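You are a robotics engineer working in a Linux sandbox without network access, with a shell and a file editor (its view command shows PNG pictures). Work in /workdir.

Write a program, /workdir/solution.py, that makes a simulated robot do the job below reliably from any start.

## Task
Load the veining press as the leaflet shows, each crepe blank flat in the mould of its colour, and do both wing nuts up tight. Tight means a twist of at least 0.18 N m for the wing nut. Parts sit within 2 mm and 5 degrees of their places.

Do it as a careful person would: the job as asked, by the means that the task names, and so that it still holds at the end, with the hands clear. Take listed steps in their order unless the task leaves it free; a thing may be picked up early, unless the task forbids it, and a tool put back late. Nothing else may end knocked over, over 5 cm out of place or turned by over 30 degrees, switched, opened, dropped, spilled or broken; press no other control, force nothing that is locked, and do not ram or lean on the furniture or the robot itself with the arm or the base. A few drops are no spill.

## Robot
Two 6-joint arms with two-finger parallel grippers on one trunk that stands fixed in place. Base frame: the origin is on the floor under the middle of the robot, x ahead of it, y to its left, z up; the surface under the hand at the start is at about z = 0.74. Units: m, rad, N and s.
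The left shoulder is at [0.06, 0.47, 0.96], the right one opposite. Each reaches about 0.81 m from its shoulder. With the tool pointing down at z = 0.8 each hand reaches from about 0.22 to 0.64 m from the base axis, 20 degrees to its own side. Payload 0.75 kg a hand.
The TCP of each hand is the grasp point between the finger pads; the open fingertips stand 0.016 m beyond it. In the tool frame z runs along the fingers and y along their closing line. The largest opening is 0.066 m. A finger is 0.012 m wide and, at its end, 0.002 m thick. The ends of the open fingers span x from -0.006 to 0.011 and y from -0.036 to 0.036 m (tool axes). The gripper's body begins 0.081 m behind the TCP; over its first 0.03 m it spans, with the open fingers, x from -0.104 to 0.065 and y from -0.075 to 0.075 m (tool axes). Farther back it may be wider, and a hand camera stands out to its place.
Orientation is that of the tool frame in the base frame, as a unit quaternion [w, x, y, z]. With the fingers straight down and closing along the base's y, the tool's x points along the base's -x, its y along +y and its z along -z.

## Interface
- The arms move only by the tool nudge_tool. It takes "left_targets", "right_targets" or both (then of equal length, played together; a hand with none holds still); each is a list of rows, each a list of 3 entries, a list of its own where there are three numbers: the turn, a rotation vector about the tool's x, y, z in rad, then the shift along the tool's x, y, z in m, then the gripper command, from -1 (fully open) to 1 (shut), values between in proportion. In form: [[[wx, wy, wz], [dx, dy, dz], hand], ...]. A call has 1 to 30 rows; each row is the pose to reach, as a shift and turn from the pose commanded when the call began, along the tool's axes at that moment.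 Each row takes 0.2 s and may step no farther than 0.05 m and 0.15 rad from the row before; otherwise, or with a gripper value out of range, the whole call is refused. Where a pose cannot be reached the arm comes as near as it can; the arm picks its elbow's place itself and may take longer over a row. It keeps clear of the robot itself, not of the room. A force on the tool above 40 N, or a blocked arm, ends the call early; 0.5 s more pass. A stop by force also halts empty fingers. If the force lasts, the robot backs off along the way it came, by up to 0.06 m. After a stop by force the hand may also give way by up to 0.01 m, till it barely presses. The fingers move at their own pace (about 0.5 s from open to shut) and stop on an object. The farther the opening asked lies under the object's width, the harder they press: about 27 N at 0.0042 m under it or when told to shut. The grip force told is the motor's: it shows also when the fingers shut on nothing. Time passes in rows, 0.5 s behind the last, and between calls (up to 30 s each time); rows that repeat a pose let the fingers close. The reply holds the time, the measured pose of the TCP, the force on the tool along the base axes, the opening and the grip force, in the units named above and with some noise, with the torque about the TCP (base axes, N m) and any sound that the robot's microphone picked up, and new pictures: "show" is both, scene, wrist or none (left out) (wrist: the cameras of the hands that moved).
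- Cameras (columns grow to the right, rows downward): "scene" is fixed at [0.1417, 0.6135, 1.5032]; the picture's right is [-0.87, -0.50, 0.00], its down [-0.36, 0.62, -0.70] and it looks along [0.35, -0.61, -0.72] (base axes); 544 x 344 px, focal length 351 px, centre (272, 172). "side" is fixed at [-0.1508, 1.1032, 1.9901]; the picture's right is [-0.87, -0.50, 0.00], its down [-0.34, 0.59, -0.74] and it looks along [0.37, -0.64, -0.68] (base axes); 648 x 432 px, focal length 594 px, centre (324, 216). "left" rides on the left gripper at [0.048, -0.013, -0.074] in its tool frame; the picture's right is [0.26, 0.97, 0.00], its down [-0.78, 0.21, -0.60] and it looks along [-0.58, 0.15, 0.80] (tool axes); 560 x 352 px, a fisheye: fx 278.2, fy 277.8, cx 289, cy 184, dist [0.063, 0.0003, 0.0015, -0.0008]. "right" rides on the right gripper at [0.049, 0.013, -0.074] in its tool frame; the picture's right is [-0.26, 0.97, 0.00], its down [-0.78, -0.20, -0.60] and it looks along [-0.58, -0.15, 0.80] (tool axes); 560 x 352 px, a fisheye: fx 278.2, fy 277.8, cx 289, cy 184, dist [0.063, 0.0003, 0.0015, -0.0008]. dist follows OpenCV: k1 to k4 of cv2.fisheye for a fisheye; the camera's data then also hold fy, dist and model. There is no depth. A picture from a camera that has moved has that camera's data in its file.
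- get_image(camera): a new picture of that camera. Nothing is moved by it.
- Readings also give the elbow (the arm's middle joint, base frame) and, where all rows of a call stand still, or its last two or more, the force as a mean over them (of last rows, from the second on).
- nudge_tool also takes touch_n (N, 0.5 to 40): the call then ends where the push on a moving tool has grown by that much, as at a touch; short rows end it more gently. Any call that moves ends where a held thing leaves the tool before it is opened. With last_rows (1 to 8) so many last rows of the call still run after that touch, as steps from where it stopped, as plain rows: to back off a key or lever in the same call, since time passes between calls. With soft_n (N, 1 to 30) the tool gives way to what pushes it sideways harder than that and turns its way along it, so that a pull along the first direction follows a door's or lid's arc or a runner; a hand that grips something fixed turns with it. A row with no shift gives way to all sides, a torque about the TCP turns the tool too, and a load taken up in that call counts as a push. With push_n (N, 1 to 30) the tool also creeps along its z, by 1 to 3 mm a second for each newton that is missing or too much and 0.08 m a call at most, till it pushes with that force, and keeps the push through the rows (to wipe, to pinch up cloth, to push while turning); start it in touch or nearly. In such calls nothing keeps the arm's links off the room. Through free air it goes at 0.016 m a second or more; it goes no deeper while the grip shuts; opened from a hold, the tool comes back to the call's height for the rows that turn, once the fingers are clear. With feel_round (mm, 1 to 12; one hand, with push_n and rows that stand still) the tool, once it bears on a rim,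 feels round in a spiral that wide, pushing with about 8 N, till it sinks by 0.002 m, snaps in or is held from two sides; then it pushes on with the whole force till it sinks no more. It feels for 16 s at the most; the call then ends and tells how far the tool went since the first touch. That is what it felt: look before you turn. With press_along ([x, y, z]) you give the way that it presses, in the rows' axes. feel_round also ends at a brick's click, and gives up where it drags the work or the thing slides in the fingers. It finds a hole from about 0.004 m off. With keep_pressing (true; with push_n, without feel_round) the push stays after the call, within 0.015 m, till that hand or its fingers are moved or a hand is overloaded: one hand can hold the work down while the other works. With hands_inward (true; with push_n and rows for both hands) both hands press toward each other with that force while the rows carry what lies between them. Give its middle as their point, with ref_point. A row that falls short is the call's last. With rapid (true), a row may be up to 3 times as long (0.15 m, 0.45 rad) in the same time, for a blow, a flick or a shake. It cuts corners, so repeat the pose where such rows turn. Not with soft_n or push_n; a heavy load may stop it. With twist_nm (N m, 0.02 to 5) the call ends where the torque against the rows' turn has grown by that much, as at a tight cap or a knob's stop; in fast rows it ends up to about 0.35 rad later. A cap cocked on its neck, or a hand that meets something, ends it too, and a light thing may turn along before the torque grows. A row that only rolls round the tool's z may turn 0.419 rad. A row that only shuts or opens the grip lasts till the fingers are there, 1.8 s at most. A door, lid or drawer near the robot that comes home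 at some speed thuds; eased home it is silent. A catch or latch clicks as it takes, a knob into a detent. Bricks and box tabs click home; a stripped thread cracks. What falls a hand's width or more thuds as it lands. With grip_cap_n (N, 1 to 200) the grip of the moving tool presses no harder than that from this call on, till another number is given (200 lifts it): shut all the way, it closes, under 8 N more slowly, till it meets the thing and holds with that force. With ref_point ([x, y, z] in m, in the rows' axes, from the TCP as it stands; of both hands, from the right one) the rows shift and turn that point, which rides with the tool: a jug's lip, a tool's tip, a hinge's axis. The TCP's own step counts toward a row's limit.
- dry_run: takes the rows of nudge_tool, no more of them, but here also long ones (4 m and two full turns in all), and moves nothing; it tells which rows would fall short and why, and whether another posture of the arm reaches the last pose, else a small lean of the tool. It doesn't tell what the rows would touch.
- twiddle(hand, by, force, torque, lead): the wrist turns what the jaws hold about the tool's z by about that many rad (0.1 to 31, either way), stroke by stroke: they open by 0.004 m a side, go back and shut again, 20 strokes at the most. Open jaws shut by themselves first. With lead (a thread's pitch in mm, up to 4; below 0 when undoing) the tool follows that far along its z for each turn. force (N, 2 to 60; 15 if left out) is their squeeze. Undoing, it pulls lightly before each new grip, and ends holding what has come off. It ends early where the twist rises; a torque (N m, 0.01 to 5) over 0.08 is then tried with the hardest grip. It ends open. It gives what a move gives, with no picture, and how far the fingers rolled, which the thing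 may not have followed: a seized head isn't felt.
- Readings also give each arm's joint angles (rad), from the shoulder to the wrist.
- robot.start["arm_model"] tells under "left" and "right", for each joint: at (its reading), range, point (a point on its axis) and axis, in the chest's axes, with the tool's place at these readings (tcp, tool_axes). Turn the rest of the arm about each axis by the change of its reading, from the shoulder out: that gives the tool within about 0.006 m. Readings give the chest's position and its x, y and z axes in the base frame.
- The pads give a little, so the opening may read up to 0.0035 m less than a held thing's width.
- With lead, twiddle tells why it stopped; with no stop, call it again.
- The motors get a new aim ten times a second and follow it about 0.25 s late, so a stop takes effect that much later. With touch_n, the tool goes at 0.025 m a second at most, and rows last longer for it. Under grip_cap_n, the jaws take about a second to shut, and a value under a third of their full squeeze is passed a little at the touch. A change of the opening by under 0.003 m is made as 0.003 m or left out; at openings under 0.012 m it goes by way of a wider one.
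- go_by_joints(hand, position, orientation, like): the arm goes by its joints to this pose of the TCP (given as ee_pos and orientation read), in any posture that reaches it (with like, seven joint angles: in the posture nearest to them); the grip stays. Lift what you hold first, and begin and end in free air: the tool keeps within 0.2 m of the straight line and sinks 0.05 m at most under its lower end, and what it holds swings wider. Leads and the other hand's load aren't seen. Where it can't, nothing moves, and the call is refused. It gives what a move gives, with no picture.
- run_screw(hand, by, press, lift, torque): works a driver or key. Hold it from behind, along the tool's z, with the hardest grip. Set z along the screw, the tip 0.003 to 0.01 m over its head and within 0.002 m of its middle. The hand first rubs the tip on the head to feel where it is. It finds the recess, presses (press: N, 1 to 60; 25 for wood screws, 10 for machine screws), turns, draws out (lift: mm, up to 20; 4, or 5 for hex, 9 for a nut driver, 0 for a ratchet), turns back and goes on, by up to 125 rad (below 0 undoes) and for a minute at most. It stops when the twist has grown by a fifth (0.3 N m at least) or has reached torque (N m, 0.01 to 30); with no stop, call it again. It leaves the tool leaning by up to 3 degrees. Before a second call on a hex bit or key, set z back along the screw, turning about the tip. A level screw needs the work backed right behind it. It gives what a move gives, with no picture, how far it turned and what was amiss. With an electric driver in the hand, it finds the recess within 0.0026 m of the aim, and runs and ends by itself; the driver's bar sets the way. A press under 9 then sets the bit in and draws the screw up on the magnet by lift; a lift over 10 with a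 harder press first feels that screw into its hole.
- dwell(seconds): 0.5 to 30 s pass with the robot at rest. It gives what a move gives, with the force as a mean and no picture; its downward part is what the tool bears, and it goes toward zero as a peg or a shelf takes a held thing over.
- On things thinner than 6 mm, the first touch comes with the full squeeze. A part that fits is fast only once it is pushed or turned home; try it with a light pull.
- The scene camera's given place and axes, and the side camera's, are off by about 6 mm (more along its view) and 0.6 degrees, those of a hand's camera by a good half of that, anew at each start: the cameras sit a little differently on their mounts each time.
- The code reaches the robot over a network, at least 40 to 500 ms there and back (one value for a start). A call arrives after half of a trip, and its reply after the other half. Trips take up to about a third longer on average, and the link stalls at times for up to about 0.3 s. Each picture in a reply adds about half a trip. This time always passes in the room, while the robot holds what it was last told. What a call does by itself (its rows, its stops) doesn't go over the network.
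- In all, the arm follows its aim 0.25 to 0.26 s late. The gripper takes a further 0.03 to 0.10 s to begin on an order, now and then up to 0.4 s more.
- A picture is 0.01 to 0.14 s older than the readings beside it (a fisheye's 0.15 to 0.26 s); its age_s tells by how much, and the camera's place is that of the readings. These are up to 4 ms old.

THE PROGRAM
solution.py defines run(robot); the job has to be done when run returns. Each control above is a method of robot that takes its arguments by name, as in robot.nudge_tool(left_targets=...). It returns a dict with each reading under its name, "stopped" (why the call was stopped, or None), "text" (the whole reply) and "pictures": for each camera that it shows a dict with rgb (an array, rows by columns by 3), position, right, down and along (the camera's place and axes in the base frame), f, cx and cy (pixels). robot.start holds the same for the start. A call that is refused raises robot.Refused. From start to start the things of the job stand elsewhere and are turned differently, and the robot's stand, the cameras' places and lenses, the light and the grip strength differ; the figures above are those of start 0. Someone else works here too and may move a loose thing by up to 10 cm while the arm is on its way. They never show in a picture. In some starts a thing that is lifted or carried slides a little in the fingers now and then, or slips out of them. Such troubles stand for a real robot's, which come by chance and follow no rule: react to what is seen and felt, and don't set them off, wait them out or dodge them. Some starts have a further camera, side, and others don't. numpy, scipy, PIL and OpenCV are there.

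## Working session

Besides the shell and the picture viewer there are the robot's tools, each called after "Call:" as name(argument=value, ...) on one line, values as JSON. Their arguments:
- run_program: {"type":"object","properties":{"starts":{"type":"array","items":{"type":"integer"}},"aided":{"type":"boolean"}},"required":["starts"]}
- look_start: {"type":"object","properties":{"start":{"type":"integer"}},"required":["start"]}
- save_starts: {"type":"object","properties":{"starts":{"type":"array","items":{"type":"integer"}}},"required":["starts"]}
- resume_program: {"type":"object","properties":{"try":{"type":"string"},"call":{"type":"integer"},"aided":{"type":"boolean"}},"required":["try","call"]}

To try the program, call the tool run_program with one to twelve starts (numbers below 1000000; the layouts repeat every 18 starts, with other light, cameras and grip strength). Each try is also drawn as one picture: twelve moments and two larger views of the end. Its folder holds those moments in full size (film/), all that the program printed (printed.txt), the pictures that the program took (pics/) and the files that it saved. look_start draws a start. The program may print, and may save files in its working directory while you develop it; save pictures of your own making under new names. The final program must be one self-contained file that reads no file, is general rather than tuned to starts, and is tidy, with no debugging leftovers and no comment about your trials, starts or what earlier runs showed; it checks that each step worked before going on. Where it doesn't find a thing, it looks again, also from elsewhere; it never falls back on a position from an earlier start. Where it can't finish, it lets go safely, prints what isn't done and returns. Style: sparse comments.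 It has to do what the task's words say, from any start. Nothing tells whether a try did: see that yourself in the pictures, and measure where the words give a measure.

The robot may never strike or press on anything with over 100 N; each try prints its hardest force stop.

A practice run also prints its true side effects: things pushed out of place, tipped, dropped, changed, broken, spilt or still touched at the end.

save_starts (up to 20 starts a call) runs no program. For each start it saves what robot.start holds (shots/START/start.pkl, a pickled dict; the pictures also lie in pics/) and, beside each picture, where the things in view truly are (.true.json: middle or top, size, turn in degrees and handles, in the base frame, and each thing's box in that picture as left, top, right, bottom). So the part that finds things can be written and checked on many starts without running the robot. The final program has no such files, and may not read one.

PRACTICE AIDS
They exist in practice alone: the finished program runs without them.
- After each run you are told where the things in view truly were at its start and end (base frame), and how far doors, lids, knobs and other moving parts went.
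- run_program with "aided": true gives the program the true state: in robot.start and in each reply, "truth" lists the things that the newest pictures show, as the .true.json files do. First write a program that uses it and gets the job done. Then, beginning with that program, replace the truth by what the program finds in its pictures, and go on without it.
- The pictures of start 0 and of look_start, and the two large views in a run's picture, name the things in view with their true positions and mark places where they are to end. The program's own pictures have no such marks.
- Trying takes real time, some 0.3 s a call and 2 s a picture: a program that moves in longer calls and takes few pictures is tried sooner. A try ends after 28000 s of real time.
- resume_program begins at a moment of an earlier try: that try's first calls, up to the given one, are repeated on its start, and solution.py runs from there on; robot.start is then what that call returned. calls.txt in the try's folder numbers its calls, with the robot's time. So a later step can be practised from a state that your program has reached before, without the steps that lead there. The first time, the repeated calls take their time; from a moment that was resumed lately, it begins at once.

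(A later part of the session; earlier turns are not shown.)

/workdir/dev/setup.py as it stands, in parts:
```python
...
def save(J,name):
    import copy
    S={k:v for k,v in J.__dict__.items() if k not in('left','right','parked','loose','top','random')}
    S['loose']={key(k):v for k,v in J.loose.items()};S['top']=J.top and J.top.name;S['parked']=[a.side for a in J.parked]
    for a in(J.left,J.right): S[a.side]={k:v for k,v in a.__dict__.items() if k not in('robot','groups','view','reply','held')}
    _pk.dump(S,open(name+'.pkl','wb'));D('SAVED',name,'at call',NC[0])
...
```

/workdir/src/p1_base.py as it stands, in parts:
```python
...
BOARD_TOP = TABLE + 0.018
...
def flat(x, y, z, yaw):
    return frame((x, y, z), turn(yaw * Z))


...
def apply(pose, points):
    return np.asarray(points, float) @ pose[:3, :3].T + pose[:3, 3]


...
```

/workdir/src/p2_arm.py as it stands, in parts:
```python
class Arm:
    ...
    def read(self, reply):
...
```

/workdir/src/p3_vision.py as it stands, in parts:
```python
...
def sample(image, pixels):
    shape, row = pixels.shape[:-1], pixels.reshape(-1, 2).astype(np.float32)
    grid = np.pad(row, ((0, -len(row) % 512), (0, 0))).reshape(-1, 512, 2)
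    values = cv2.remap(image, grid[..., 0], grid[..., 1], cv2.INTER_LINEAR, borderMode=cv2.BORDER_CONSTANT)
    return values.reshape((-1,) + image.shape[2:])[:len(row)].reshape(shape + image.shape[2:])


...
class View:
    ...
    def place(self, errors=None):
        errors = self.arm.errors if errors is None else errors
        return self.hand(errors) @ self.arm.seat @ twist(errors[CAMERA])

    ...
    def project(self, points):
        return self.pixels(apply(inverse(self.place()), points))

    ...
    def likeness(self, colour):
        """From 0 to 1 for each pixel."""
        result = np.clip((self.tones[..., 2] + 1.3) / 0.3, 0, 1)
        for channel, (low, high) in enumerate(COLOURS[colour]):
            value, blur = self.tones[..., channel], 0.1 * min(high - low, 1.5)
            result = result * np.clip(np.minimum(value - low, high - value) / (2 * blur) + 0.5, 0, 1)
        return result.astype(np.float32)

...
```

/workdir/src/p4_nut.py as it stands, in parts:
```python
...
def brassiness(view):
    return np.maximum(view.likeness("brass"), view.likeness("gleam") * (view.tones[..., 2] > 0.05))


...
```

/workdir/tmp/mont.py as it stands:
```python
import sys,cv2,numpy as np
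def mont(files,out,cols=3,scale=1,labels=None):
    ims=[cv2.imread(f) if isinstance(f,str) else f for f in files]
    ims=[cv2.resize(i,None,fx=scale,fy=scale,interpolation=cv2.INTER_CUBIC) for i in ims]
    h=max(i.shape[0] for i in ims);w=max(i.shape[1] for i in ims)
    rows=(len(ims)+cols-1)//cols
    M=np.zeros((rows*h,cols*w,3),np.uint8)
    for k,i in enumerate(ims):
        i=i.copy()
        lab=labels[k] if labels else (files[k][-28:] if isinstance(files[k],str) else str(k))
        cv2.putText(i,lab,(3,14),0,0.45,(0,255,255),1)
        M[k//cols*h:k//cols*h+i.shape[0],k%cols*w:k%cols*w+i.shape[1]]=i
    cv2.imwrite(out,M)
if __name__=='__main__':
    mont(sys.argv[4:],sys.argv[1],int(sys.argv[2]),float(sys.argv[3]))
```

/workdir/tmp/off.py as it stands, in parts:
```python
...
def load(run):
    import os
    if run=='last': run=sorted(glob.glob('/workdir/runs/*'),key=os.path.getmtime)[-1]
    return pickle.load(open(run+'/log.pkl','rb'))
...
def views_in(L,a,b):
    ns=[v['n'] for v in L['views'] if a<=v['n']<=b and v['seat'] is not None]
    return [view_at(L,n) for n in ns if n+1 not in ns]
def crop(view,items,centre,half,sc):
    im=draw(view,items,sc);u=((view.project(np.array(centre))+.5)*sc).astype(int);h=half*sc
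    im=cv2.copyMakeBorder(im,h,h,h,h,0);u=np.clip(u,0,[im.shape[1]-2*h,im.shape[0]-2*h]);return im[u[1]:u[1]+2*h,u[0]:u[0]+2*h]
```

```bash
cd /workdir; ls runs/044_start1 runs/047_start1; cat runs/047_start1/dbg.txt | cut -c1-260 | head -70; ls shots; cat shots/1/pics/*side*.true.json 2>/dev/null | head -c 3000
```

```text
runs/044_start1:
calls.txt
dbg.txt
film
film.png
log.pkl
pics
printed.txt
s0.pkl
s1.pkl
s2.pkl
s3.pkl
s4.pkl
s5.pkl
solution.py

runs/047_start1:
calls.txt
dbg.txt
film
film.png
log.pkl
pics
printed.txt
s7.pkl
solution.py
   0 #0 pick wing nut at (300.3 -358.4 740.5 yaw 1.1 tilt 1.4 roll 1) toolz [ 0.  0. -1.] tooly [-0.02  1.   -0.  ] seat [-0.17  0.04 18.95] (0.03, 200)
1146 #10    picked open 14.7 vs plan [-0.46  0.04  0.19 -0.46  0.16 -0.8 ]
1156 #14    fit studs 2 (330.7 5.6 740.0 yaw 163.6 tilt 0.0 roll -0) m 0.81 s 1.00 moved [ 0.18  0.07  0.    0.    0.   -0.36]
1169 #20    at [0.2  0.15 2.69] open 14.7
1171 #22    at [-1.4   0.03 -1.72] open 14.7
1175 #25    held wing nut m 0.66 moved [-0.64 -0.06 -0.    0.08 -5.05 -0.91]
1178 #26    at [-0.18 -0.07  1.32] open 14.7
1180 #28    at [-0.14 -0.39 -2.13] open 14.7
1188 #34    at [0.49 0.13 1.8 ] open 14.7
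1192 #38    at [ 2.69  0.28 -7.99] open 14.7
1195 #40 down [-1.38 -1.95 -8.81] q6 -2.64 lag -0.005 open 14.7 [-0.3, -3.5, 0.1] [0.0, 0.01, 0.0] [([0.266, 0.021, 0.839], 42.0, 0)] [([0.33, 0.003, 0.788], -16.0, 0)] []
1197 #42 down [-1.3  -1.87 -8.8 ] q6 -2.64 lag -0.005 open 14.7 [-1.1, -3.9, 2.2] [-0.02, -0.04, -0.06] [([0.266, 0.021, 0.839], 42.0, 0)] [([0.33, 0.003, 0.788], -16.0, 0)] []
1199 #44 down [-1.16 -1.72 -8.9 ] q6 -2.64 lag -0.004 open 14.7 [-2.4, -4.2, 6.7] [-0.15, 0.02, -0.01] [([0.266, 0.021, 0.839], 42.0, 0)] [([0.33, 0.003, 0.788], -16.0, 0)] []
1202 #47 turn [-0.68  1.28 -8.7 ] q6 -1.60 lag 0.007 open 15.8 [-0.8, -3.0, 7.2] [-0.41, 0.01, 0.06] [([0.267, 0.023, 0.839], -13.0, 0)] [([0.33, 0.004, 0.788], -17.0, 0)] []
1206 #50 turn [ 0.23  2.27 -8.62] q6 -0.55 lag 0.004 open 15.7 [-1.2, -3.0, 4.8] [-0.1, 0.19, 0.05] [([0.267, 0.023, 0.838], -76.0, 0)] [([0.33, 0.004, 0.788], -17.0, 0)] []
1209 #53 turn [ 2.69  2.71 -8.06] q6 0.51 lag 0.002 open 14.1 [-0.2, 1.0, 2.1] [-0.12, -0.07, 0.04] [([0.267, 0.023, 0.838], -120.0, 0)] [([0.33, 0.004, 0.788], -17.0, 0)] []
1212 #56 turn [ 2.7   0.12 -8.73] q6 1.56 lag 0.001 open 14.9 [-0.9, -2.7, 5.5] [-0.35, 0.04, 0.05] [([0.267, 0.023, 0.838], -179.0, 0)] [([0.33, 0.004, 0.788], -17.0, 0)] []
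1216 #59 turn [ 0.76 -0.92 -9.31] q6 2.61 lag 0.003 open 14.7 [-1.5, -2.9, 2.2] [-0.09, 0.16, 0.07] [([0.267, 0.023, 0.838], 121.0, 0)] [([0.33, 0.004, 0.788], -17.0, 0)] []
1226 #67 grip [ 0.36 -0.9  -9.02] q6 -0.52 lag -0.001 open 14.6 [0.7, -0.3, -0.3] [0.04, 0.26, 0.04] [([0.267, 0.023, 0.838], 117.0, 0)] [([0.33, 0.004, 0.788], -17.0, 0)] []
1235 #71 stroke 0 [-0.21  0.14 -8.24] q6 2.62 lag 0.007 open 14.6 [2.3, 4.7, 1.3] [-0.07, 0.15, 0.07] [([0.266, 0.021, 0.838], -62.0, 1)] [([0.33, 0.003, 0.789], -17.0, 1)] []
1246 #79 grip [ 0.36  0.14 -9.06] q6 -0.51 lag -0.001 open 14.7 [1.3, 2.0, 0.2] [-0.07, 0.31, 0.05] [([0.267, 0.023, 0.837], -62.0, 0)] [([0.33, 0.004, 0.788], -17.0, 0)] []
1255 #82 stroke 1 [-0.43 -1.59 -8.29] q6 2.63 lag 0.007 open 14.6 [0.0, 1.0, 0.3] [-0.1, 0.2, 0.05] [([0.266, 0.02, 0.838], 119.0, 2)] [([0.33, 0.002, 0.789], -17.0, 2)] []
1262 #87 grip [ 0.22 -0.33 -9.42] q6 -0.50 lag -0.001 open 14.7 [0.0, -0.8, -1.2] [-0.07, 0.26, 0.05] [([0.267, 0.023, 0.837], 117.0, 0)] [([0.33, 0.004, 0.788], -17.0, 0)] []
1272 #91 stroke 2 [-0.53 -1.75 -8.22] q6 2.64 lag 0.005 open 14.6 [0.1, 0.4, 0.1] [-0.02, 0.14, 0.08] [([0.266, 0.02, 0.837], -62.0, 2)] [([0.33, 0.002, 0.789], -17.0, 2)] []
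1282 #99 grip [-0.06 -0.55 -8.67] q6 -0.47 lag -0.004 open 14.6 [1.0, 0.9, 0.8] [0.04, 0.26, 0.09] [([0.267, 0.022, 0.836], -65.0, 0)] [([0.33, 0.004, 0.788], -17.0, 0)] []
1292 #103 stroke 3 [-0.25 -0.34 -8.3 ] q6 2.66 lag 0.008 open 14.4 [1.9, 4.9, 1.3] [-0.09, 0.22, 0.07] [([0.266, 0.021, 0.836], 118.0, 1)] [([0.33, 0.003, 0.788], -17.0, 1)] []
1302 #111 grip [ 0.06 -0.83 -9.54] q6 -0.46 lag -0.000 open 14.6 [-0.1, 1.5, -0.5] [-0.03, 0.21, 0.03] [([0.267, 0.022, 0.835], 114.0, 0)] [([0.33, 0.003, 0.788], -17.0, 0)] []
1311 #115 stroke 4 [-0.19 -0.76 -8.78] q6 2.68 lag 0.002 open 14.6 [2.0, 3.6, 0.9] [-0.08, 0.25, 0.08] [([0.266, 0.021, 0.835], -63.0, 1)] [([0.33, 0.003, 0.788], -17.0, 1)] []
1322 #123 grip [ 0.06  0.26 -8.99] q6 -0.44 lag -0.001 open 14.6 [1.0, 1.7, 1.7] [-0.06, 0.32, 0.03] [([0.267, 0.022, 0.835], -64.0, 0)] [([0.33, 0.003, 0.788], -17.0, 0)] []
1330 #127 stroke 5 [-0.08 -1.55 -8.67] q6 2.70 lag 0.005 open 14.2 [1.1, 0.9, 0.0] [0.02, 0.08, 0.06] [([0.267, 0.021, 0.834], 118.0, 0)] [([0.33, 0.003, 0.788], -16.0, 0)] []
1338 #132 grip [-0.13 -0.02 -9.49] q6 -0.43 lag -0.000 open 14.6 [1.4, 2.8, 0.1] [-0.04, 0.27, 0.05] [([0.267, 0.022, 0.834], 115.0, 0)] [([0.33, 0.003, 0.788], -16.0, 0)] []
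1348 #136 stroke 6 [ 0.19 -1.25 -9.13] q6 2.71 lag 0.006 open 14.2 [0.8, 2.0, 1.1] [0.05, 0.04, 0.08] [([0.267, 0.022, 0.834], -62.0, 0)] [([0.33, 0.003, 0.788], -16.0, 0)] []
1359 #144 grip [-0.03  0.08 -9.94] q6 -0.41 lag -0.001 open 14.7 [1.3, 1.5, 0.3] [-0.04, 0.3, 0.02] [([0.267, 0.022, 0.834], -65.0, 0)] [([0.33, 0.003, 0.788], -16.0, 0)] []
1367 #148 stroke 7 [-0.1  -2.45 -9.84] q6 2.72 lag 0.007 open 14.4 [0.9, 1.2, 0.0] [0.02, 0.06, 0.09] [([0.266, 0.02, 0.833], 118.0, 1)] [([0.33, 0.002, 0.788], -16.0, 1)] []
1377 #155 grip [-0.23  0.3  -9.63] q6 -0.39 lag -0.004 open 14.6 [0.2, 1.6, 0.3] [-0.05, 0.25, 0.02] [([0.267, 0.021, 0.833], 114.0, 0)] [([0.33, 0.003, 0.788], -16.0, 0)] []
1386 #159 stroke 8 [ 0.22 -2.05 -9.46] q6 2.74 lag 0.008 open 14.1 [2.0, 2.0, -0.1] [-0.06, 0.03, 0.08] [([0.267, 0.021, 0.832], -63.0, 0)] [([0.33, 0.003, 0.788], -16.0, 0)] []
1397 #167 grip [-0.01  0.55 -9.68] q6 -0.39 lag -0.001 open 14.6 [-0.2, 2.0, -0.1] [-0.01, 0.2, 0.03] [([0.267, 0.021, 0.832], -66.0, 0)] [([0.33, 0.003, 0.788], -16.0, 0)] []
1407 #171 stroke 9 [ 0.12 -2.39 -9.94] q6 2.74 lag 0.010 open 14.1 [0.6, 1.7, -0.2] [-0.02, 0.0, 0.07] [([0.267, 0.021, 0.832], 117.0, 0)] [([0.33, 0.003, 0.788], -16.0, 0)] []
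1415 #177 grip [ -0.17   0.68 -10.43] q6 -0.38 lag -0.003 open 14.6 [-0.3, 2.5, 0.5] [-0.12, 0.21, 0.01] [([0.267, 0.021, 0.832], 114.0, 0)] [([0.33, 0.003, 0.788], -16.0, 0)] []
1421 #179   STOP right stopped in row 12 (right hand): the torque grew by the amount asked; the commanded pose is now the measured one ['stopped in row 12 (right hand): the torque grew by the amount asked; the commanded pose is now the measured one']
1423 #181 stroke 10 [  1.66  -0.99 -10.15] q6 1.25 lag 0.004 open 14.1 [0.0, 0.2, 2.5] [-0.12, 0.13, -0.14] [([0.267, 0.021, 0.831], 25.0, 0)] [([0.33, 0.003, 0.788], -16.0, 0)] ['stopped in row 12 (right hand): the torque grew by the amount asked; the command
1423 #181 SAVED s7 at call 181
1424 #182 more [ 1.48 -1.38 -9.97] q6 1.26 lag 0.017 open 13.9 [0.5, 0.1, 0.9] [-0.03, -0.09, 0.16] [([0.267, 0.021, 0.831], 24.0, 0)] [([0.33, 0.002, 0.788], -16.0, 0)] []
1428 #186 more [  1.63  -0.98 -10.05] q6 1.30 lag 0.010 open 14.1 [-0.1, 2.4, 1.7] [-0.2, -0.01, 0.11] [([0.267, 0.021, 0.831], 23.0, 0)] [([0.33, 0.003, 0.788], -16.0, 0)] []
1428 #187 more [ 1.65 -1.13 -9.99] q6 1.32 lag 0.020 open 14.1 [0.4, 0.3, -0.3] [-0.14, -0.1, 0.16] [([0.267, 0.021, 0.831], 22.0, 0)] [([0.33, 0.003, 0.788], -16.0, 0)] []
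1431 #190 more [ 1.61 -1.18 -9.98] q6 1.35 lag 0.023 open 14.1 [0.2, 0.4, 0.6] [-0.15, -0.13, 0.19] [([0.267, 0.021, 0.831], 20.0, 0)] [([0.33, 0.003, 0.788], -16.0, 0)] []
1432 #191 more [ 1.57 -1.36 -9.96] q6 1.38 lag 0.022 open 14.1 [0.7, 0.8, -0.2] [-0.09, -0.08, 0.24] [([0.267, 0.021, 0.831], 19.0, 0)] [([0.33, 0.002, 0.788], -16.0, 0)] []
1435 #194 more [ 1.58 -1.53 -9.9 ] q6 1.41 lag 0.015 open 14.1 [-0.7, 1.4, 0.0] [-0.03, -0.07, 0.2] [([0.267, 0.021, 0.831], 17.0, 0)] [([0.33, 0.002, 0.788], -16.0, 0)] []
1436 #195 more [  1.64  -1.35 -10.  ] q6 1.44 lag 0.017 open 14.1 [0.1, 0.8, 2.8] [-0.25, 0.04, 0.16] [([0.267, 0.021, 0.831], 15.0, 0)] [([0.33, 0.003, 0.788], -16.0, 0)] []
1439 #199 more [ 1.57 -1.54 -9.9 ] q6 1.47 lag 0.021 open 14.1 [1.1, -0.1, 0.1] [-0.14, -0.08, 0.24] [([0.267, 0.021, 0.831], 14.0, 0)] [([0.33, 0.003, 0.788], -16.0, 0)] []
1439 #199 cpu 7
0
1
10
11
12
13
14
15
16
17
2
3
4
5
6
7
8
9
{"time_s": 0.0, "things": [{"name": "veining press base", "centre": [0.534, 0.103, 0.788], "size": [0.2, 0.09, 0.096], "yaw": -11.0, "tilt": 0, "foot_top_z": [0.74, 0.836], "box": [234, 217, 328, 266]}, {"name": "leaf mould", "centre": [0.564, 0.377, 0.773], "size": [0.16, 0.05, 0.014], "yaw": -86.0, "tilt": 0, "foot_top_z": [0.766, 0.78], "box": [266, 304, 315, 381]}, {"name": "wired leaf blank", "centre": [0.682, -0.205, 0.767], "size": [0.084, 0.03, 0.003], "yaw": -90.0, "tilt": 0, "foot_top_z": [0.766, 0.769], "box": [199, 166, 211, 184]}, {"name": "petal mould", "centre": [0.412, 0.366, 0.773], "size": [0.16, 0.05, 0.014], "yaw": -86.0, "tilt": 0, "foot_top_z": [0.766, 0.78], "box": [343, 287, 398, 361]}, {"name": "wired petal blank", "centre": [0.617, -0.205, 0.767], "size": [0.084, 0.03, 0.003], "yaw": -90.0, "tilt": 0, "foot_top_z": [0.766, 0.769], "box":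 [225, 163, 237, 180]}, {"name": "cover mould", "centre": [0.64, 0.383, 0.773], "size": [0.16, 0.05, 0.014], "yaw": -86.0, "tilt": 0, "foot_top_z": [0.766, 0.78], "box": [226, 312, 271, 392]}, {"name": "pressure plate", "centre": [0.488, 0.371, 0.773], "size": [0.176, 0.052, 0.014], "yaw": -86.0, "tilt": 0, "foot_top_z": [0.766, 0.78], "box": [304, 293, 359, 375]}, {"name": "thick washer", "centre": [0.481, -0.145, 0.767], "size": [0.024, 0.024, 0.003], "yaw": -90.0, "tilt": 0, "foot_top_z": [0.766, 0.769], "box": [282, 174, 292, 181]}, {"name": "thick washer", "centre": [0.482, -0.265, 0.767], "size": [0.024, 0.024, 0.003], "yaw": -90.0, "tilt": 0, "foot_top_z": [0.766, 0.769], "box": [275, 150, 284, 156]}, {"name": "wing nut", "centre": [0.532, -0.089, 0.75], "size": [0.039, 0.016, 0.021], "yaw": 25.0, "tilt": 0, "foot_top_z": [0.74, 0.761], "box": [263, 192, 277, 204]}, {"name": "wing nut", "centre": [0.51, -0.302, 0.766], "size": [0.039, 0.016, 0.021], "yaw": -11.0, "tilt": 90, "foot_top_z": [0.758, 0.774], "box": [260, 145, 274, 152]}, {"name": "blank board", "centre": [0.582, -0.205, 0.755], "size": [0.21, 0.27, 0.031], "yaw": -90.0, "tilt": 0, "foot_top_z": [0.74, 0.771], "box": [190, 146, 304, 209]}, {"name": "blue linen napkin", "centre": [0.527, -0.51, 0.76], "corners": [[0.432, -0.561, 0.753], [0.572, -0.572, 0.763], [0.643, -0.487, 0.741], [0.475, -0.452, 0.754]], "top_z": 0.799, "own_corners": [[0.515, -0.512, 0.741], [0.455, -0.566, 0.741], [0.544, -0.542, 0.787], [0.643, -0.487, 0.741]], "lies_open": 0.16, "box": [214, 101, 285, 129]}]}
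```

View /workdir/start0/pics/000_side.png

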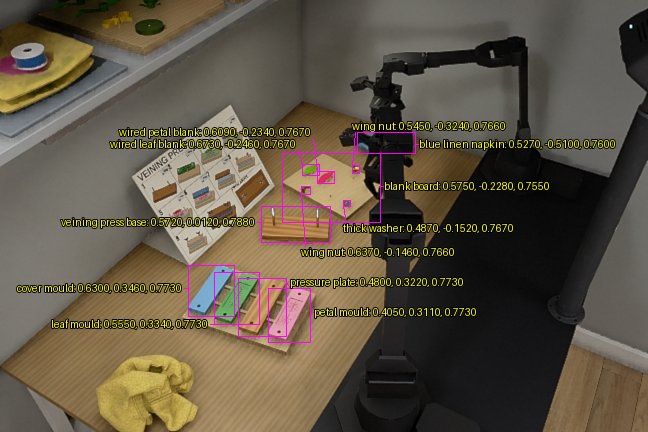

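```bash
cd /workdir; cat > tmp/t45.py <<'E'
exec(open('/workdir/tmp/off.py').read())
rows=[]
for run,a,b,true in (('runs/051_start7',382,506,[(0.321,-0.358),(0.605,-0.17)]),('runs/049_start3',1,79,[(0.617,-0.437),(0.555,-0.34)]),('runs/049_start7',1,73,[(0.605,-0.17),(0.506,-0.357)])):
  L=load(run);E=L['views'][-1]['errors']
  for view in views_in(L,a,b):
    view.arm.errors=E
    mask = ((brassiness(view) > 0.6) & (view.clear > 0.5)).astype(np.uint8)
    mask = cv2.morphologyEx(mask, cv2.MORPH_OPEN, np.ones((3, 3), np.uint8))
    mask = cv2.morphologyEx(mask, cv2.MORPH_CLOSE, np.ones((7, 7), np.uint8))
    _, labels, stats, centres = cv2.connectedComponentsWithStats(mask)
    depth = cv2.distanceTransform(mask, cv2.DIST_L2, 3)
    for k in range(1, len(centres)):
        eye, sight = view.place()[:3, 3], view.sight(centres[k])
        scale = (BOARD_TOP - eye[2]) / min(sight[2], -0.3) / view.focal[0]
        if sight[2] < -0.3 and max(stats[k, 2:4]) * scale < 0.06 and depth[labels == k].max() * scale > 0.0035:
            p=eye+sight*(0.758-eye[2])/sight[2]
            if not(0.17<p[0]<0.75 and abs(p[1])<0.6): continue
            ok=min(np.linalg.norm(p[:2]-t) for t in true)<0.03
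            m=labels==k;t=view.tones[m];ring=cv2.dilate(m.astype(np.uint8),np.ones((7,7),np.uint8))>0
            rows.append((ok,*np.median(t,0),np.percentile(t[:,1],80),m.sum()*scale**2*1e6,max(stats[k,2:4])*scale*1e3,(view.clear[ring]<0.5).mean(),-sight[2],scale*view.focal[0],view.likeness('lime')[ring].max()))
R=np.array(rows);np.save('tmp/rows.npy',R)
names='red yellow bright y80 area len cut down dist lime'.split()
for k,n in enumerate(names):
    print('%7s'%n,'true',np.percentile(R[R[:,0]==1,k+1],[0,5,25,50,75,95,100]),'false',np.percentile(R[R[:,0]==0,k+1],[0,5,25,50,75,95,100]))
print((R[:,0]==1).sum(),(R[:,0]==0).sum())
E
python3 tmp/t45.py
```

```text
    red true [-0.27 -0.23 -0.18 -0.15 -0.13 -0.08 -0.02] false [-0.75 -0.68 -0.37  0.01  0.1   0.13  0.14]
 yellow true [0.13 0.3  0.63 0.81 1.05 1.3  1.5 ] false [-0.01  0.32  0.49  0.57  0.73  0.82  1.  ]
 bright true [-0.62 -0.49 -0.35 -0.24 -0.06  0.19  0.29] false [-0.78 -0.65 -0.56 -0.4  -0.23  0.1   0.15]
    y80 true [0.31 0.74 0.99 1.19 1.41 1.6  1.83] false [0.01 0.49 0.56 0.77 0.84 1.07 1.24]
   area true [ 48.65 128.52 350.23 414.86 473.36 555.8  608.61] false [ 30.24  37.19 156.36 269.96 464.02 774.62 911.75]
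    len true [ 7.46 16.11 28.97 32.01 35.19 38.29 43.18] false [ 5.5   6.48 19.42 30.73 46.17 56.32 59.79]
    cut true [0.   0.   0.   0.   0.   0.18 0.3 ] false [0.   0.   0.   0.03 0.11 0.3  0.57]
   down true [0.32 0.43 0.6  0.77 0.9  0.99 1.  ] false [0.3  0.31 0.38 0.49 0.59 0.8  0.89]
   dist true [0.15 0.15 0.19 0.31 0.36 0.44 0.52] false [0.11 0.14 0.3  0.41 0.49 0.63 0.81]
   lime true [0. 0. 0. 0. 0. 0. 0.] false [0. 0. 0. 0. 1. 1. 1.]
122 80
```

```bash
cd /workdir; cat > tmp/t46.py <<'E'
import numpy as np
R=np.load('tmp/rows.npy');ok,red,yel,br,y80,area,ln,cut,down,dist,lime=R.T
for name,m in dict(a=(red<0.02)&(red>-0.33),b=(red<0.02)&(red>-0.33)&(y80>0.6),c=(red<0.02)&(red>-0.33)&(y80>0.6)&(area>100),d=(red<0.02)&(red>-0.33)&(y80>0.6)&(area>100)&(dist<0.55),e=(red<0.02)&(red>-0.33)&(y80>0.6)&(area>100)&(cut<0.2)).items(): print(name,(m&(ok==1)).sum(),(m&(ok==0)).sum())
np.set_printoptions(precision=2,suppress=True,linewidth=200)
print(R[(red<0.02)&(red>-0.33)&(y80>0.6)&(area>100)&(ok==0)])
E
python3 tmp/t46.py
```

```text
a 122 20
b 118 9
c 114 7
d 114 7
e 113 6
[[  0.    -0.04   0.69  -0.34   1.02 193.5   25.65   0.     0.32   0.42   0.  ]
 [  0.    -0.32   0.3    0.12   0.6  167.77  18.85   0.     0.49   0.44   1.  ]
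 [  0.    -0.32   0.29   0.09   0.66 134.83  19.6    0.11   0.89   0.36   1.  ]
 [  0.    -0.13   0.62  -0.22   0.69 125.81  11.22   0.33   0.33   0.52   0.  ]
 [  0.    -0.07   0.73  -0.33   1.06 241.35  27.29   0.     0.36   0.4    0.  ]
 [  0.    -0.28   0.69  -0.63   1.13 352.15  59.79   0.03   0.44   0.3    1.  ]
 [  0.    -0.17   0.58  -0.78   0.97 442.85  55.09   0.     0.53   0.25   1.  ]]
```

```bash
cd /workdir; grep -n "" runs/044_start1/dbg.txt | cut -c1-230 | sed -n 1,75p; cat > tmp/t47.py <<'E'
exec(open('/workdir/tmp/off.py').read())
L=load('runs/044_start1')
V=views_in(L,183,189)+views_in(L,260,266)
print([v.n for v in V])
ims=[crop(v,[],(0.33,0.005,0.776),130,2) for v in V][:6]
ims+=[0*ims[0]]*(-len(ims)%3)
cv2.imwrite('tmp/a.png',np.vstack([np.hstack(ims[k:k+3]) for k in range(0,len(ims),3)]))
E
python3 tmp/t47.py
```

```text
1:  64 #34 calibrate right ['(582.9 -201.6 740.0 yaw 90.5 tilt 0.0 roll 0)'] typ 0.97 [  0.    -8.63   5.63  14.6  -14.52  45.57] [ 1.89 -1.17  6.34]
2: 108 #52 calibrate right ['(533.7 105.7 740.0 yaw 169.0 tilt 0.0 roll 0)'] typ 0.85 [  0.01  -6.2    4.94  14.65 -14.63  45.19] [ 1.98 -1.24  4.68]
3: 167 #79 calibrate left ['(409.4 361.2 766.0 yaw 93.8 tilt 0.0 roll 0)', '(560.9 371.3 766.0 yaw 93.8 tilt 0.0 roll 0)', '(636.7 376.4 766.0 yaw 93.9 tilt 0.0 roll 0)'] typ 0.96 [ -0.    -3.49  -0.55 -29.78  15.28  27.72] [ 0.4 
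4: 208 #96 calibrate left ['(528.9 97.2 740.0 yaw 168.2 tilt 0.0 roll 0)'] typ 0.80 [ -0.    -3.03   0.32 -29.87  14.19  27.2 ] [ 0.8  -1.58  3.21]
5: 224 #102 measure left pressure plate -> None
6: 236 #106 measure left pressure plate -> None
7: 252 #113 measure left pressure plate -> None
8: 262 #118 measure left pressure plate -> (490.0 374.8 766.6 yaw 93.8 tilt 0.3 roll -0)
9: 262 #118 find left pressure plate -> (490.0 374.8 766.6 yaw 93.8 tilt 0.3 roll -0)
10: 262 #118 SAVED s0 at call 118
11: 283 #122    fit studs 2 (533.7 105.7 740.0 yaw 168.2 tilt 0.0 roll 0) m 0.89 s 1.00 moved [-0.05 -0.02 -0.    0.    0.   -0.82]
12: 304 #133 drag_press  -> None
13: 349 #153 calibrate right ['(330.2 5.8 740.0 yaw 163.7 tilt 0.0 roll 0)'] typ 0.92 [  0.01  -5.5    4.99  14.52 -14.74  45.84] [ 1.94 -1.01  4.09]
14: 399 #174 calibrate left ['(329.1 8.6 740.0 yaw 163.0 tilt 0.0 roll 0)'] typ 0.88 [  0.    -3.71   0.39 -29.75  14.28  27.21] [ 0.81 -1.44  3.85]
15: 433 #189 measure right blank board -> (505.7 -243.1 740.0 yaw -96.6 tilt 0.0 roll 0)
16: 433 #189 strain 0.016888332301903675
17: 433 #189 SAVED s1 at call 189
18: 445 #194 measure left leaf mould -> (565.8 379.9 766.2 yaw 93.8 tilt 0.2 roll 0)
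19: 445 #194 choose_seat left leaf mould -> pos [ 1.6   0.   12.92] toolz [-0.1  0.  -1. ] tooly [0. 1. 0.]
20: 445 #194 pick leaf mould at (565.8 379.9 766.2 yaw 93.8 tilt 0.2 roll 0) toolz [ 0.  -0.1 -1. ] tooly [-1.   -0.07  0.  ] seat [ 0.3   0.   13.01] (0.066, 200)
21: 465 #205    held leaf mould m 0.97 moved [ 1.17 -0.13 -1.22  0.9   0.52  0.06]
22: 465 #205    picked open 49.3 vs plan [ 1.25 -0.12 -0.76  0.98  0.19  0.02]
23: 479 #210    fit studs 2 (329.2 8.2 740.0 yaw 163.0 tilt 0.0 roll 0) m 0.74 s 1.00 moved [ 0.12 -0.37  0.   -0.    0.   -0.04]
24: 486 #213    at [-0.13 -0.16  2.04 -0.13  0.09  2.25] open 49.3
25: 488 #215    at [-0.58 -0.41 -8.89 -0.58 -0.09 -8.52] open 49.3
26: 505 #223 measure left leaf mould -> (329.1 8.9 762.7 yaw -17.2 tilt 0.2 roll -0)
27: 520 #228 measure right leaf blank -> (605.1 -252.0 766.8 yaw -96.6 tilt 1.2 roll 1)
28: 520 #228 choose_seat right leaf blank -> pos [ 0. -0. 14.] toolz [ 0.  0. -1.] tooly [0. 1. 0.]
29: 520 #228 pick leaf blank at (605.1 -252.0 766.8 yaw -96.6 tilt 1.2 roll 1) toolz [ 0.01 -0.02 -1.  ] tooly [ 0.99 -0.11  0.01] seat [ 0.  0. 14.] (0.042, 5)
30: 537 #238    held leaf blank m 0.82 moved [ 0.98 -0.84 -1.65 -0.48  0.62  0.34]
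31: 537 #238    picked open 29.6 vs plan [ 1.24  0.21 -0.42 -0.82  0.56  0.33]
32: 549 #242    fit studs 2 (330.2 5.8 740.0 yaw 163.7 tilt 0.0 roll -0) m 0.97 s 1.00 moved [ 1.   -2.45 -0.   -0.   -0.    0.69]
33: 564 #253    at [ 0.14 -0.11  8.53] open 29.6
34: 576 #261 measure right leaf blank -> (331.0 5.3 773.0 yaw -16.3 tilt 1.1 roll 0)
35: 583 #265 measure right leaf mould -> (330.7 6.3 761.7 yaw 163.6 tilt 0.1 roll -0)
36: 583 #266 TRUTH [('veining pres', [330.0, 4.0, 788.0], -17.0, 0), ('leaf mould', [331.0, 4.0, 769.0], 163.0, 0), ('wired leaf b', [332.0, 3.0, 773.0], -17.0, 0)]
37: 583 #266 SAVED s2 at call 266
38: 596 #271 measure left petal mould -> (414.4 369.5 766.0 yaw 93.8 tilt 0.3 roll -0)
39: 596 #271 choose_seat left petal mould -> pos [ 1.6   0.   12.92] toolz [-0.1  0.  -1. ] tooly [0. 1. 0.]
40: 596 #271 pick petal mould at (414.4 369.5 766.0 yaw 93.8 tilt 0.3 roll -0) toolz [ 0.01 -0.1  -0.99] tooly [-1.   -0.07 -0.  ] seat [ 0.3   0.   13.01] (0.066, 200)
41: 612 #280    held petal mould m 0.93 moved [ 0.49 -1.13 -0.56  0.15 -0.11  0.1 ]
42: 612 #280    picked open 49.3 vs plan [ 0.21  0.11 -0.5  -0.17 -0.29 -0.04]
43: 617 #282    held petal mould m 0.89 moved [-0.82  0.05  0.01 -0.34  0.49 -0.19]
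44: 622 #284    held petal mould m 0.96 moved [ 1.37 -0.29 -0.56  0.46 -0.31  0.24]
45: 622 #284    fit studs 2 (328.8 8.2 740.0 yaw 162.8 tilt 0.0 roll -0) m 0.83 s 1.00 moved [-1.4   2.45  0.    0.   -0.   -0.89]
46: 626 #286    held petal mould m 0.98 moved [-1.3   0.5   0.99 -0.46 -0.14 -0.03]
47: 629 #289    at [ 0.1  -0.22  2.01  0.1  -0.16  2.98] open 49.3
48: 633 #292    at [ 1.12 -0.01 -7.7   1.12  0.27 -6.91] open 49.3
49: 648 #300 measure left petal mould -> (328.3 8.9 776.3 yaw -17.3 tilt 0.1 roll 0)
50: 661 #305 measure right petal blank -> (540.7 -245.7 766.7 yaw -96.4 tilt 0.8 roll 0)
51: 661 #305 choose_seat right petal blank -> pos [ 0. -0. 14.] toolz [ 0.  0. -1.] tooly [0. 1. 0.]
52: 661 #305 pick petal blank at (540.7 -245.7 766.7 yaw -96.4 tilt 0.8 roll 0) toolz [ 0.01 -0.   -1.  ] tooly [ 0.99 -0.11  0.01] seat [ 0.  0. 14.] (0.042, 5)
53: 677 #314    held petal blank m 0.87 moved [ 0.63 -0.15 -1.21  0.43  0.17  0.2 ]
54: 677 #314    picked open 29.6 vs plan [ 0.87  0.09 -1.18  0.78  0.1   0.39]
55: 689 #318    fit studs 2 (330.2 5.7 740.0 yaw 163.8 tilt 0.0 roll -0) m 0.82 s 0.96 moved [ 1.34 -2.55  0.   -0.    0.    1.01]
56: 707 #331    at [-0.11 -0.58  9.48] open 29.6
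57: 721 #339 measure right petal blank -> (329.9 4.6 786.8 yaw -16.3 tilt 1.2 roll 1)
58: 729 #343 measure right petal mould -> (329.7 5.9 776.3 yaw 163.5 tilt 0.2 roll 0)
59: 729 #344 TRUTH [('veining pres', [330.0, 4.0, 788.0], -17.0, 0), ('petal mould', [330.0, 4.0, 783.0], 163.0, 0), ('wired petal ', [332.0, 2.0, 787.0], -17.0, 0)]
60: 729 #344 SAVED s3 at call 344
61: 744 #350 measure left cover mould -> (641.5 384.9 766.6 yaw 93.8 tilt 0.1 roll -0)
62: 744 #350 choose_seat left cover mould -> pos [ 1.6   0.   12.92] toolz [-0.1  0.  -1. ] tooly [0. 1. 0.]
63: 744 #350 pick cover mould at (641.5 384.9 766.6 yaw 93.8 tilt 0.1 roll -0) toolz [ 0.01 -0.1  -0.99] tooly [-1.   -0.07  0.  ] seat [ 0.3   0.   13.01] (0.066, 200)
64: 760 #359    picked open 49.3 vs plan [ 0.43 -0.04 -1.39  0.02  0.08 -0.04]
65: 769 #363    fit studs 2 (328.6 8.5 740.0 yaw 162.9 tilt 0.0 roll -0) m 0.73 s 1.00 moved [-1.6   2.82  0.    0.    0.   -0.92]
66: 779 #369    at [-0.1  -0.09  3.14 -0.1  -0.23  2.05] open 49.3
67: 781 #371    at [-0.23  0.93 -7.22 -0.22  0.93 -8.3 ] open 49.3
68: 796 #380 measure left cover mould -> (328.6 9.3 790.4 yaw -17.0 tilt 0.1 roll -0)
69: 805 #384 measure left pressure plate -> (489.9 374.8 766.6 yaw 93.7 tilt 0.4 roll -0)
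70: 805 #384 choose_seat left pressure plate -> pos [ 1.6   0.   12.92] toolz [-0.1  0.  -1. ] tooly [0. 1. 0.]
71: 805 #384 pick pressure plate at (489.9 374.8 766.6 yaw 93.7 tilt 0.4 roll -0) toolz [-0.   -0.1  -0.99] tooly [-1.   -0.07  0.01] seat [ 0.3   0.   13.01] (0.066, 200)
72: 822 #394    held pressure plate m 0.87 moved [ 0.46 -0.14 -1.03  0.68  0.19 -0.01]
73: 822 #394    picked open 51.0 vs plan [ 0.32 -0.18  0.01  0.65 -0.14 -0.11]
74: 837 #399    fit studs 2 (329.1 8.2 740.0 yaw 163.1 tilt 0.0 roll -0) m 0.81 s 1.00 moved [ 0.52 -0.32 -0.    0.   -0.    0.17]
75: 858 #414    at [ 0.91 -0.31  2.56  0.91 -0.26  2.47] open 51.0
[185, 187, 189, 261, 263, 265]
```

View /workdir/tmp/a.png

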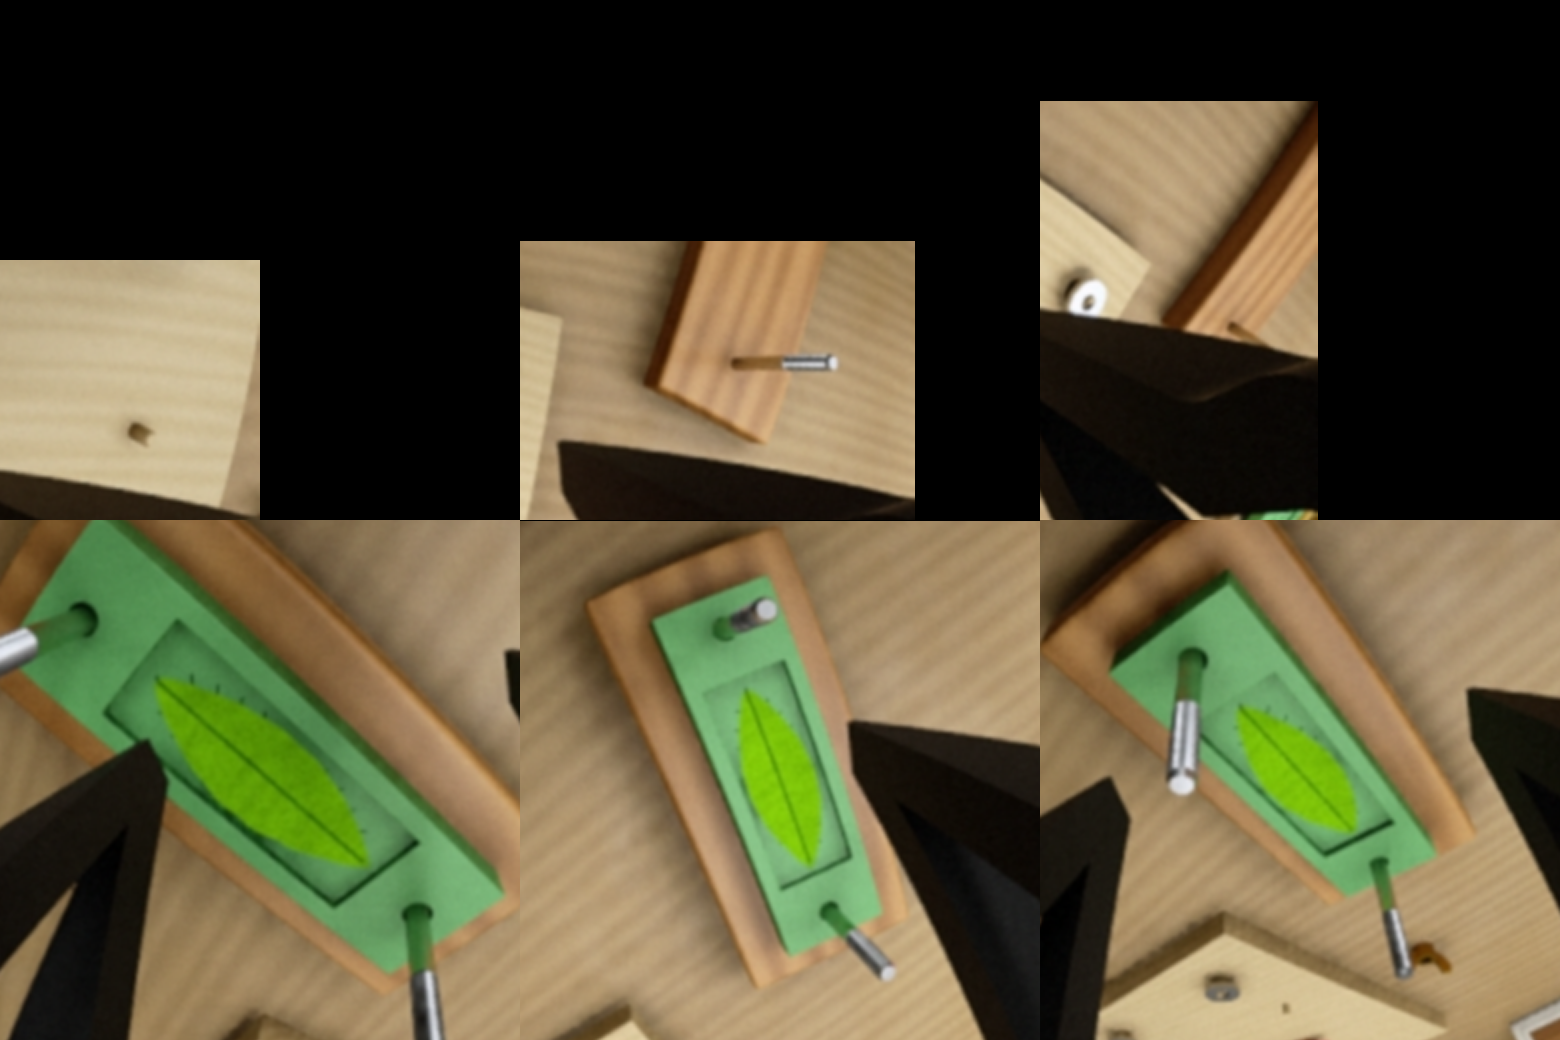

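```bash
cd /workdir; python3 - <<'E'
import json,glob
for s in range(18):
    f=glob.glob(f'shots/{s}/pics/*.true.json');T={}
    for g in f:
        for t in json.load(open(g))['things']: T[t['name']]=t
    print(s,[(n[:12],T[n].get('yaw')) for n in ('veining press base','leaf mould','petal mould','cover mould','pressure plate','wired leaf blank','wired petal blank','blank board') if n in T],T['veining press base']['centre'][:2])
E
cat > tmp/t47.py <<'E'
exec(open('/workdir/tmp/off.py').read())
L=load('runs/044_start1')
def ortho(v,pose,z):
    g=np.dstack([*np.meshgrid(np.arange(-.095,.095,.00025),np.arange(.035,-.035,-.00025)),]);g=np.dstack([g,np.full(g.shape[:2],z)])
    return np.clip(sample(v.image,v.project(apply(pose,g)))[...,::-1]*200,0,255).astype(np.uint8)
ims=[]
for a,b,z in((220,223,0.772),(297,300,0.786),(377,380,0.804)):
    ims.append(np.hstack([ortho(v,flat(0.329,0.0088,0,np.radians(163)),z) for v in views_in(L,a,b)][-2:]))
cv2.imwrite('tmp/a.png',np.vstack(ims))
E
python3 tmp/t47.py
```

```text
0 [('veining pres', 27.0), ('leaf mould', -81.0), ('petal mould', -81.0), ('cover mould', -81.0), ('pressure pla', -81.0), ('wired leaf b', -100.0), ('wired petal ', -100.0), ('blank board', -100.0)] [0.572, 0.012]
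1 [('veining pres', -11.0), ('leaf mould', -86.0), ('petal mould', -86.0), ('cover mould', -86.0), ('pressure pla', -86.0), ('wired leaf b', -90.0), ('wired petal ', -90.0), ('blank board', -90.0)] [0.534, 0.103]
2 [('veining pres', 35.0), ('leaf mould', -87.0), ('petal mould', -87.0), ('cover mould', -87.0), ('pressure pla', -87.0), ('wired leaf b', -88.0), ('wired petal ', -88.0), ('blank board', -88.0)] [0.496, -0.048]
3 [('veining pres', -9.0), ('leaf mould', -73.0), ('petal mould', -73.0), ('cover mould', -73.0), ('pressure pla', -73.0), ('wired leaf b', -92.0), ('wired petal ', -92.0), ('blank board', -92.0)] [0.501, -0.02]
4 [('veining pres', 43.0), ('leaf mould', -92.0), ('petal mould', -92.0), ('cover mould', -92.0), ('pressure pla', -92.0), ('wired leaf b', -85.0), ('wired petal ', -85.0), ('blank board', -85.0)] [0.576, -0.041]
5 [('veining pres', -95.0), ('leaf mould', -87.0), ('petal mould', -87.0), ('cover mould', -87.0), ('pressure pla', -87.0), ('wired leaf b', -93.0), ('wired petal ', -93.0), ('blank board', -93.0)] [0.492, -0.022]
6 [('veining pres', -166.0), ('leaf mould', -76.0), ('petal mould', -76.0), ('cover mould', -76.0), ('pressure pla', -76.0), ('wired leaf b', -93.0), ('wired petal ', -93.0), ('blank board', -93.0)] [0.506, -0.053]
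7 [('veining pres', -55.0), ('leaf mould', -84.0), ('petal mould', -84.0), ('cover mould', -84.0), ('pressure pla', -84.0), ('wired leaf b', -90.0), ('wired petal ', -90.0), ('blank board', -90.0)] [0.591, 0.035]
8 [('veining pres', 179.0), ('leaf mould', -78.0), ('petal mould', -78.0), ('cover mould', -78.0), ('pressure pla', -78.0), ('wired leaf b', -84.0), ('wired petal ', -84.0), ('blank board', -84.0)] [0.581, 0.029]
9 [('veining pres', -151.0), ('leaf mould', -96.0), ('petal mould', -96.0), ('cover mould', -96.0), ('pressure pla', -96.0), ('wired leaf b', -92.0), ('wired petal ', -92.0), ('blank board', -92.0)] [0.526, 0.013]
10 [('veining pres', 66.0), ('leaf mould', -109.0), ('petal mould', -109.0), ('cover mould', -109.0), ('pressure pla', -109.0), ('wired leaf b', -90.0), ('wired petal ', -90.0)] [0.612, 0.074]
11 [('veining pres', 9.0), ('leaf mould', -89.0), ('petal mould', -89.0), ('cover mould', -89.0), ('pressure pla', -89.0), ('wired leaf b', -99.0), ('wired petal ', -99.0), ('blank board', -99.0)] [0.53, -0.037]
12 [('veining pres', 11.0), ('leaf mould', -117.0), ('petal mould', -117.0), ('cover mould', -117.0), ('pressure pla', -117.0), ('wired leaf b', -89.0), ('wired petal ', -89.0), ('blank board', -89.0)] [0.602, -0.088]
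13 [('veining pres', 16.0), ('leaf mould', -109.0), ('petal mould', -109.0), ('cover mould', -109.0), ('pressure pla', -109.0), ('wired leaf b', -92.0), ('wired petal ', -92.0), ('blank board', -92.0)] [0.551, 0.013]
14 [('veining pres', 88.0), ('leaf mould', -101.0), ('petal mould', -101.0), ('cover mould', -101.0), ('pressure pla', -101.0), ('wired leaf b', -90.0), ('wired petal ', -90.0), ('blank board', -90.0)] [0.562, -0.062]
15 [('veining pres', 16.0), ('leaf mould', -71.0), ('petal mould', -71.0), ('cover mould', -71.0), ('pressure pla', -71.0), ('wired leaf b', -87.0), ('wired petal ', -87.0), ('blank board', -87.0)] [0.572, 0.102]
16 [('veining pres', 10.0), ('leaf mould', -80.0), ('petal mould', -80.0), ('cover mould', -80.0), ('pressure pla', -80.0), ('wired leaf b', -100.0), ('wired petal ', -100.0), ('blank board', -100.0)] [0.582, 0.131]
17 [('veining pres', 132.0), ('leaf mould', -88.0), ('petal mould', -88.0), ('cover mould', -88.0), ('pressure pla', -88.0), ('wired leaf b', -99.0), ('wired petal ', -99.0), ('blank board', -99.0)] [0.496, -0.015]
```

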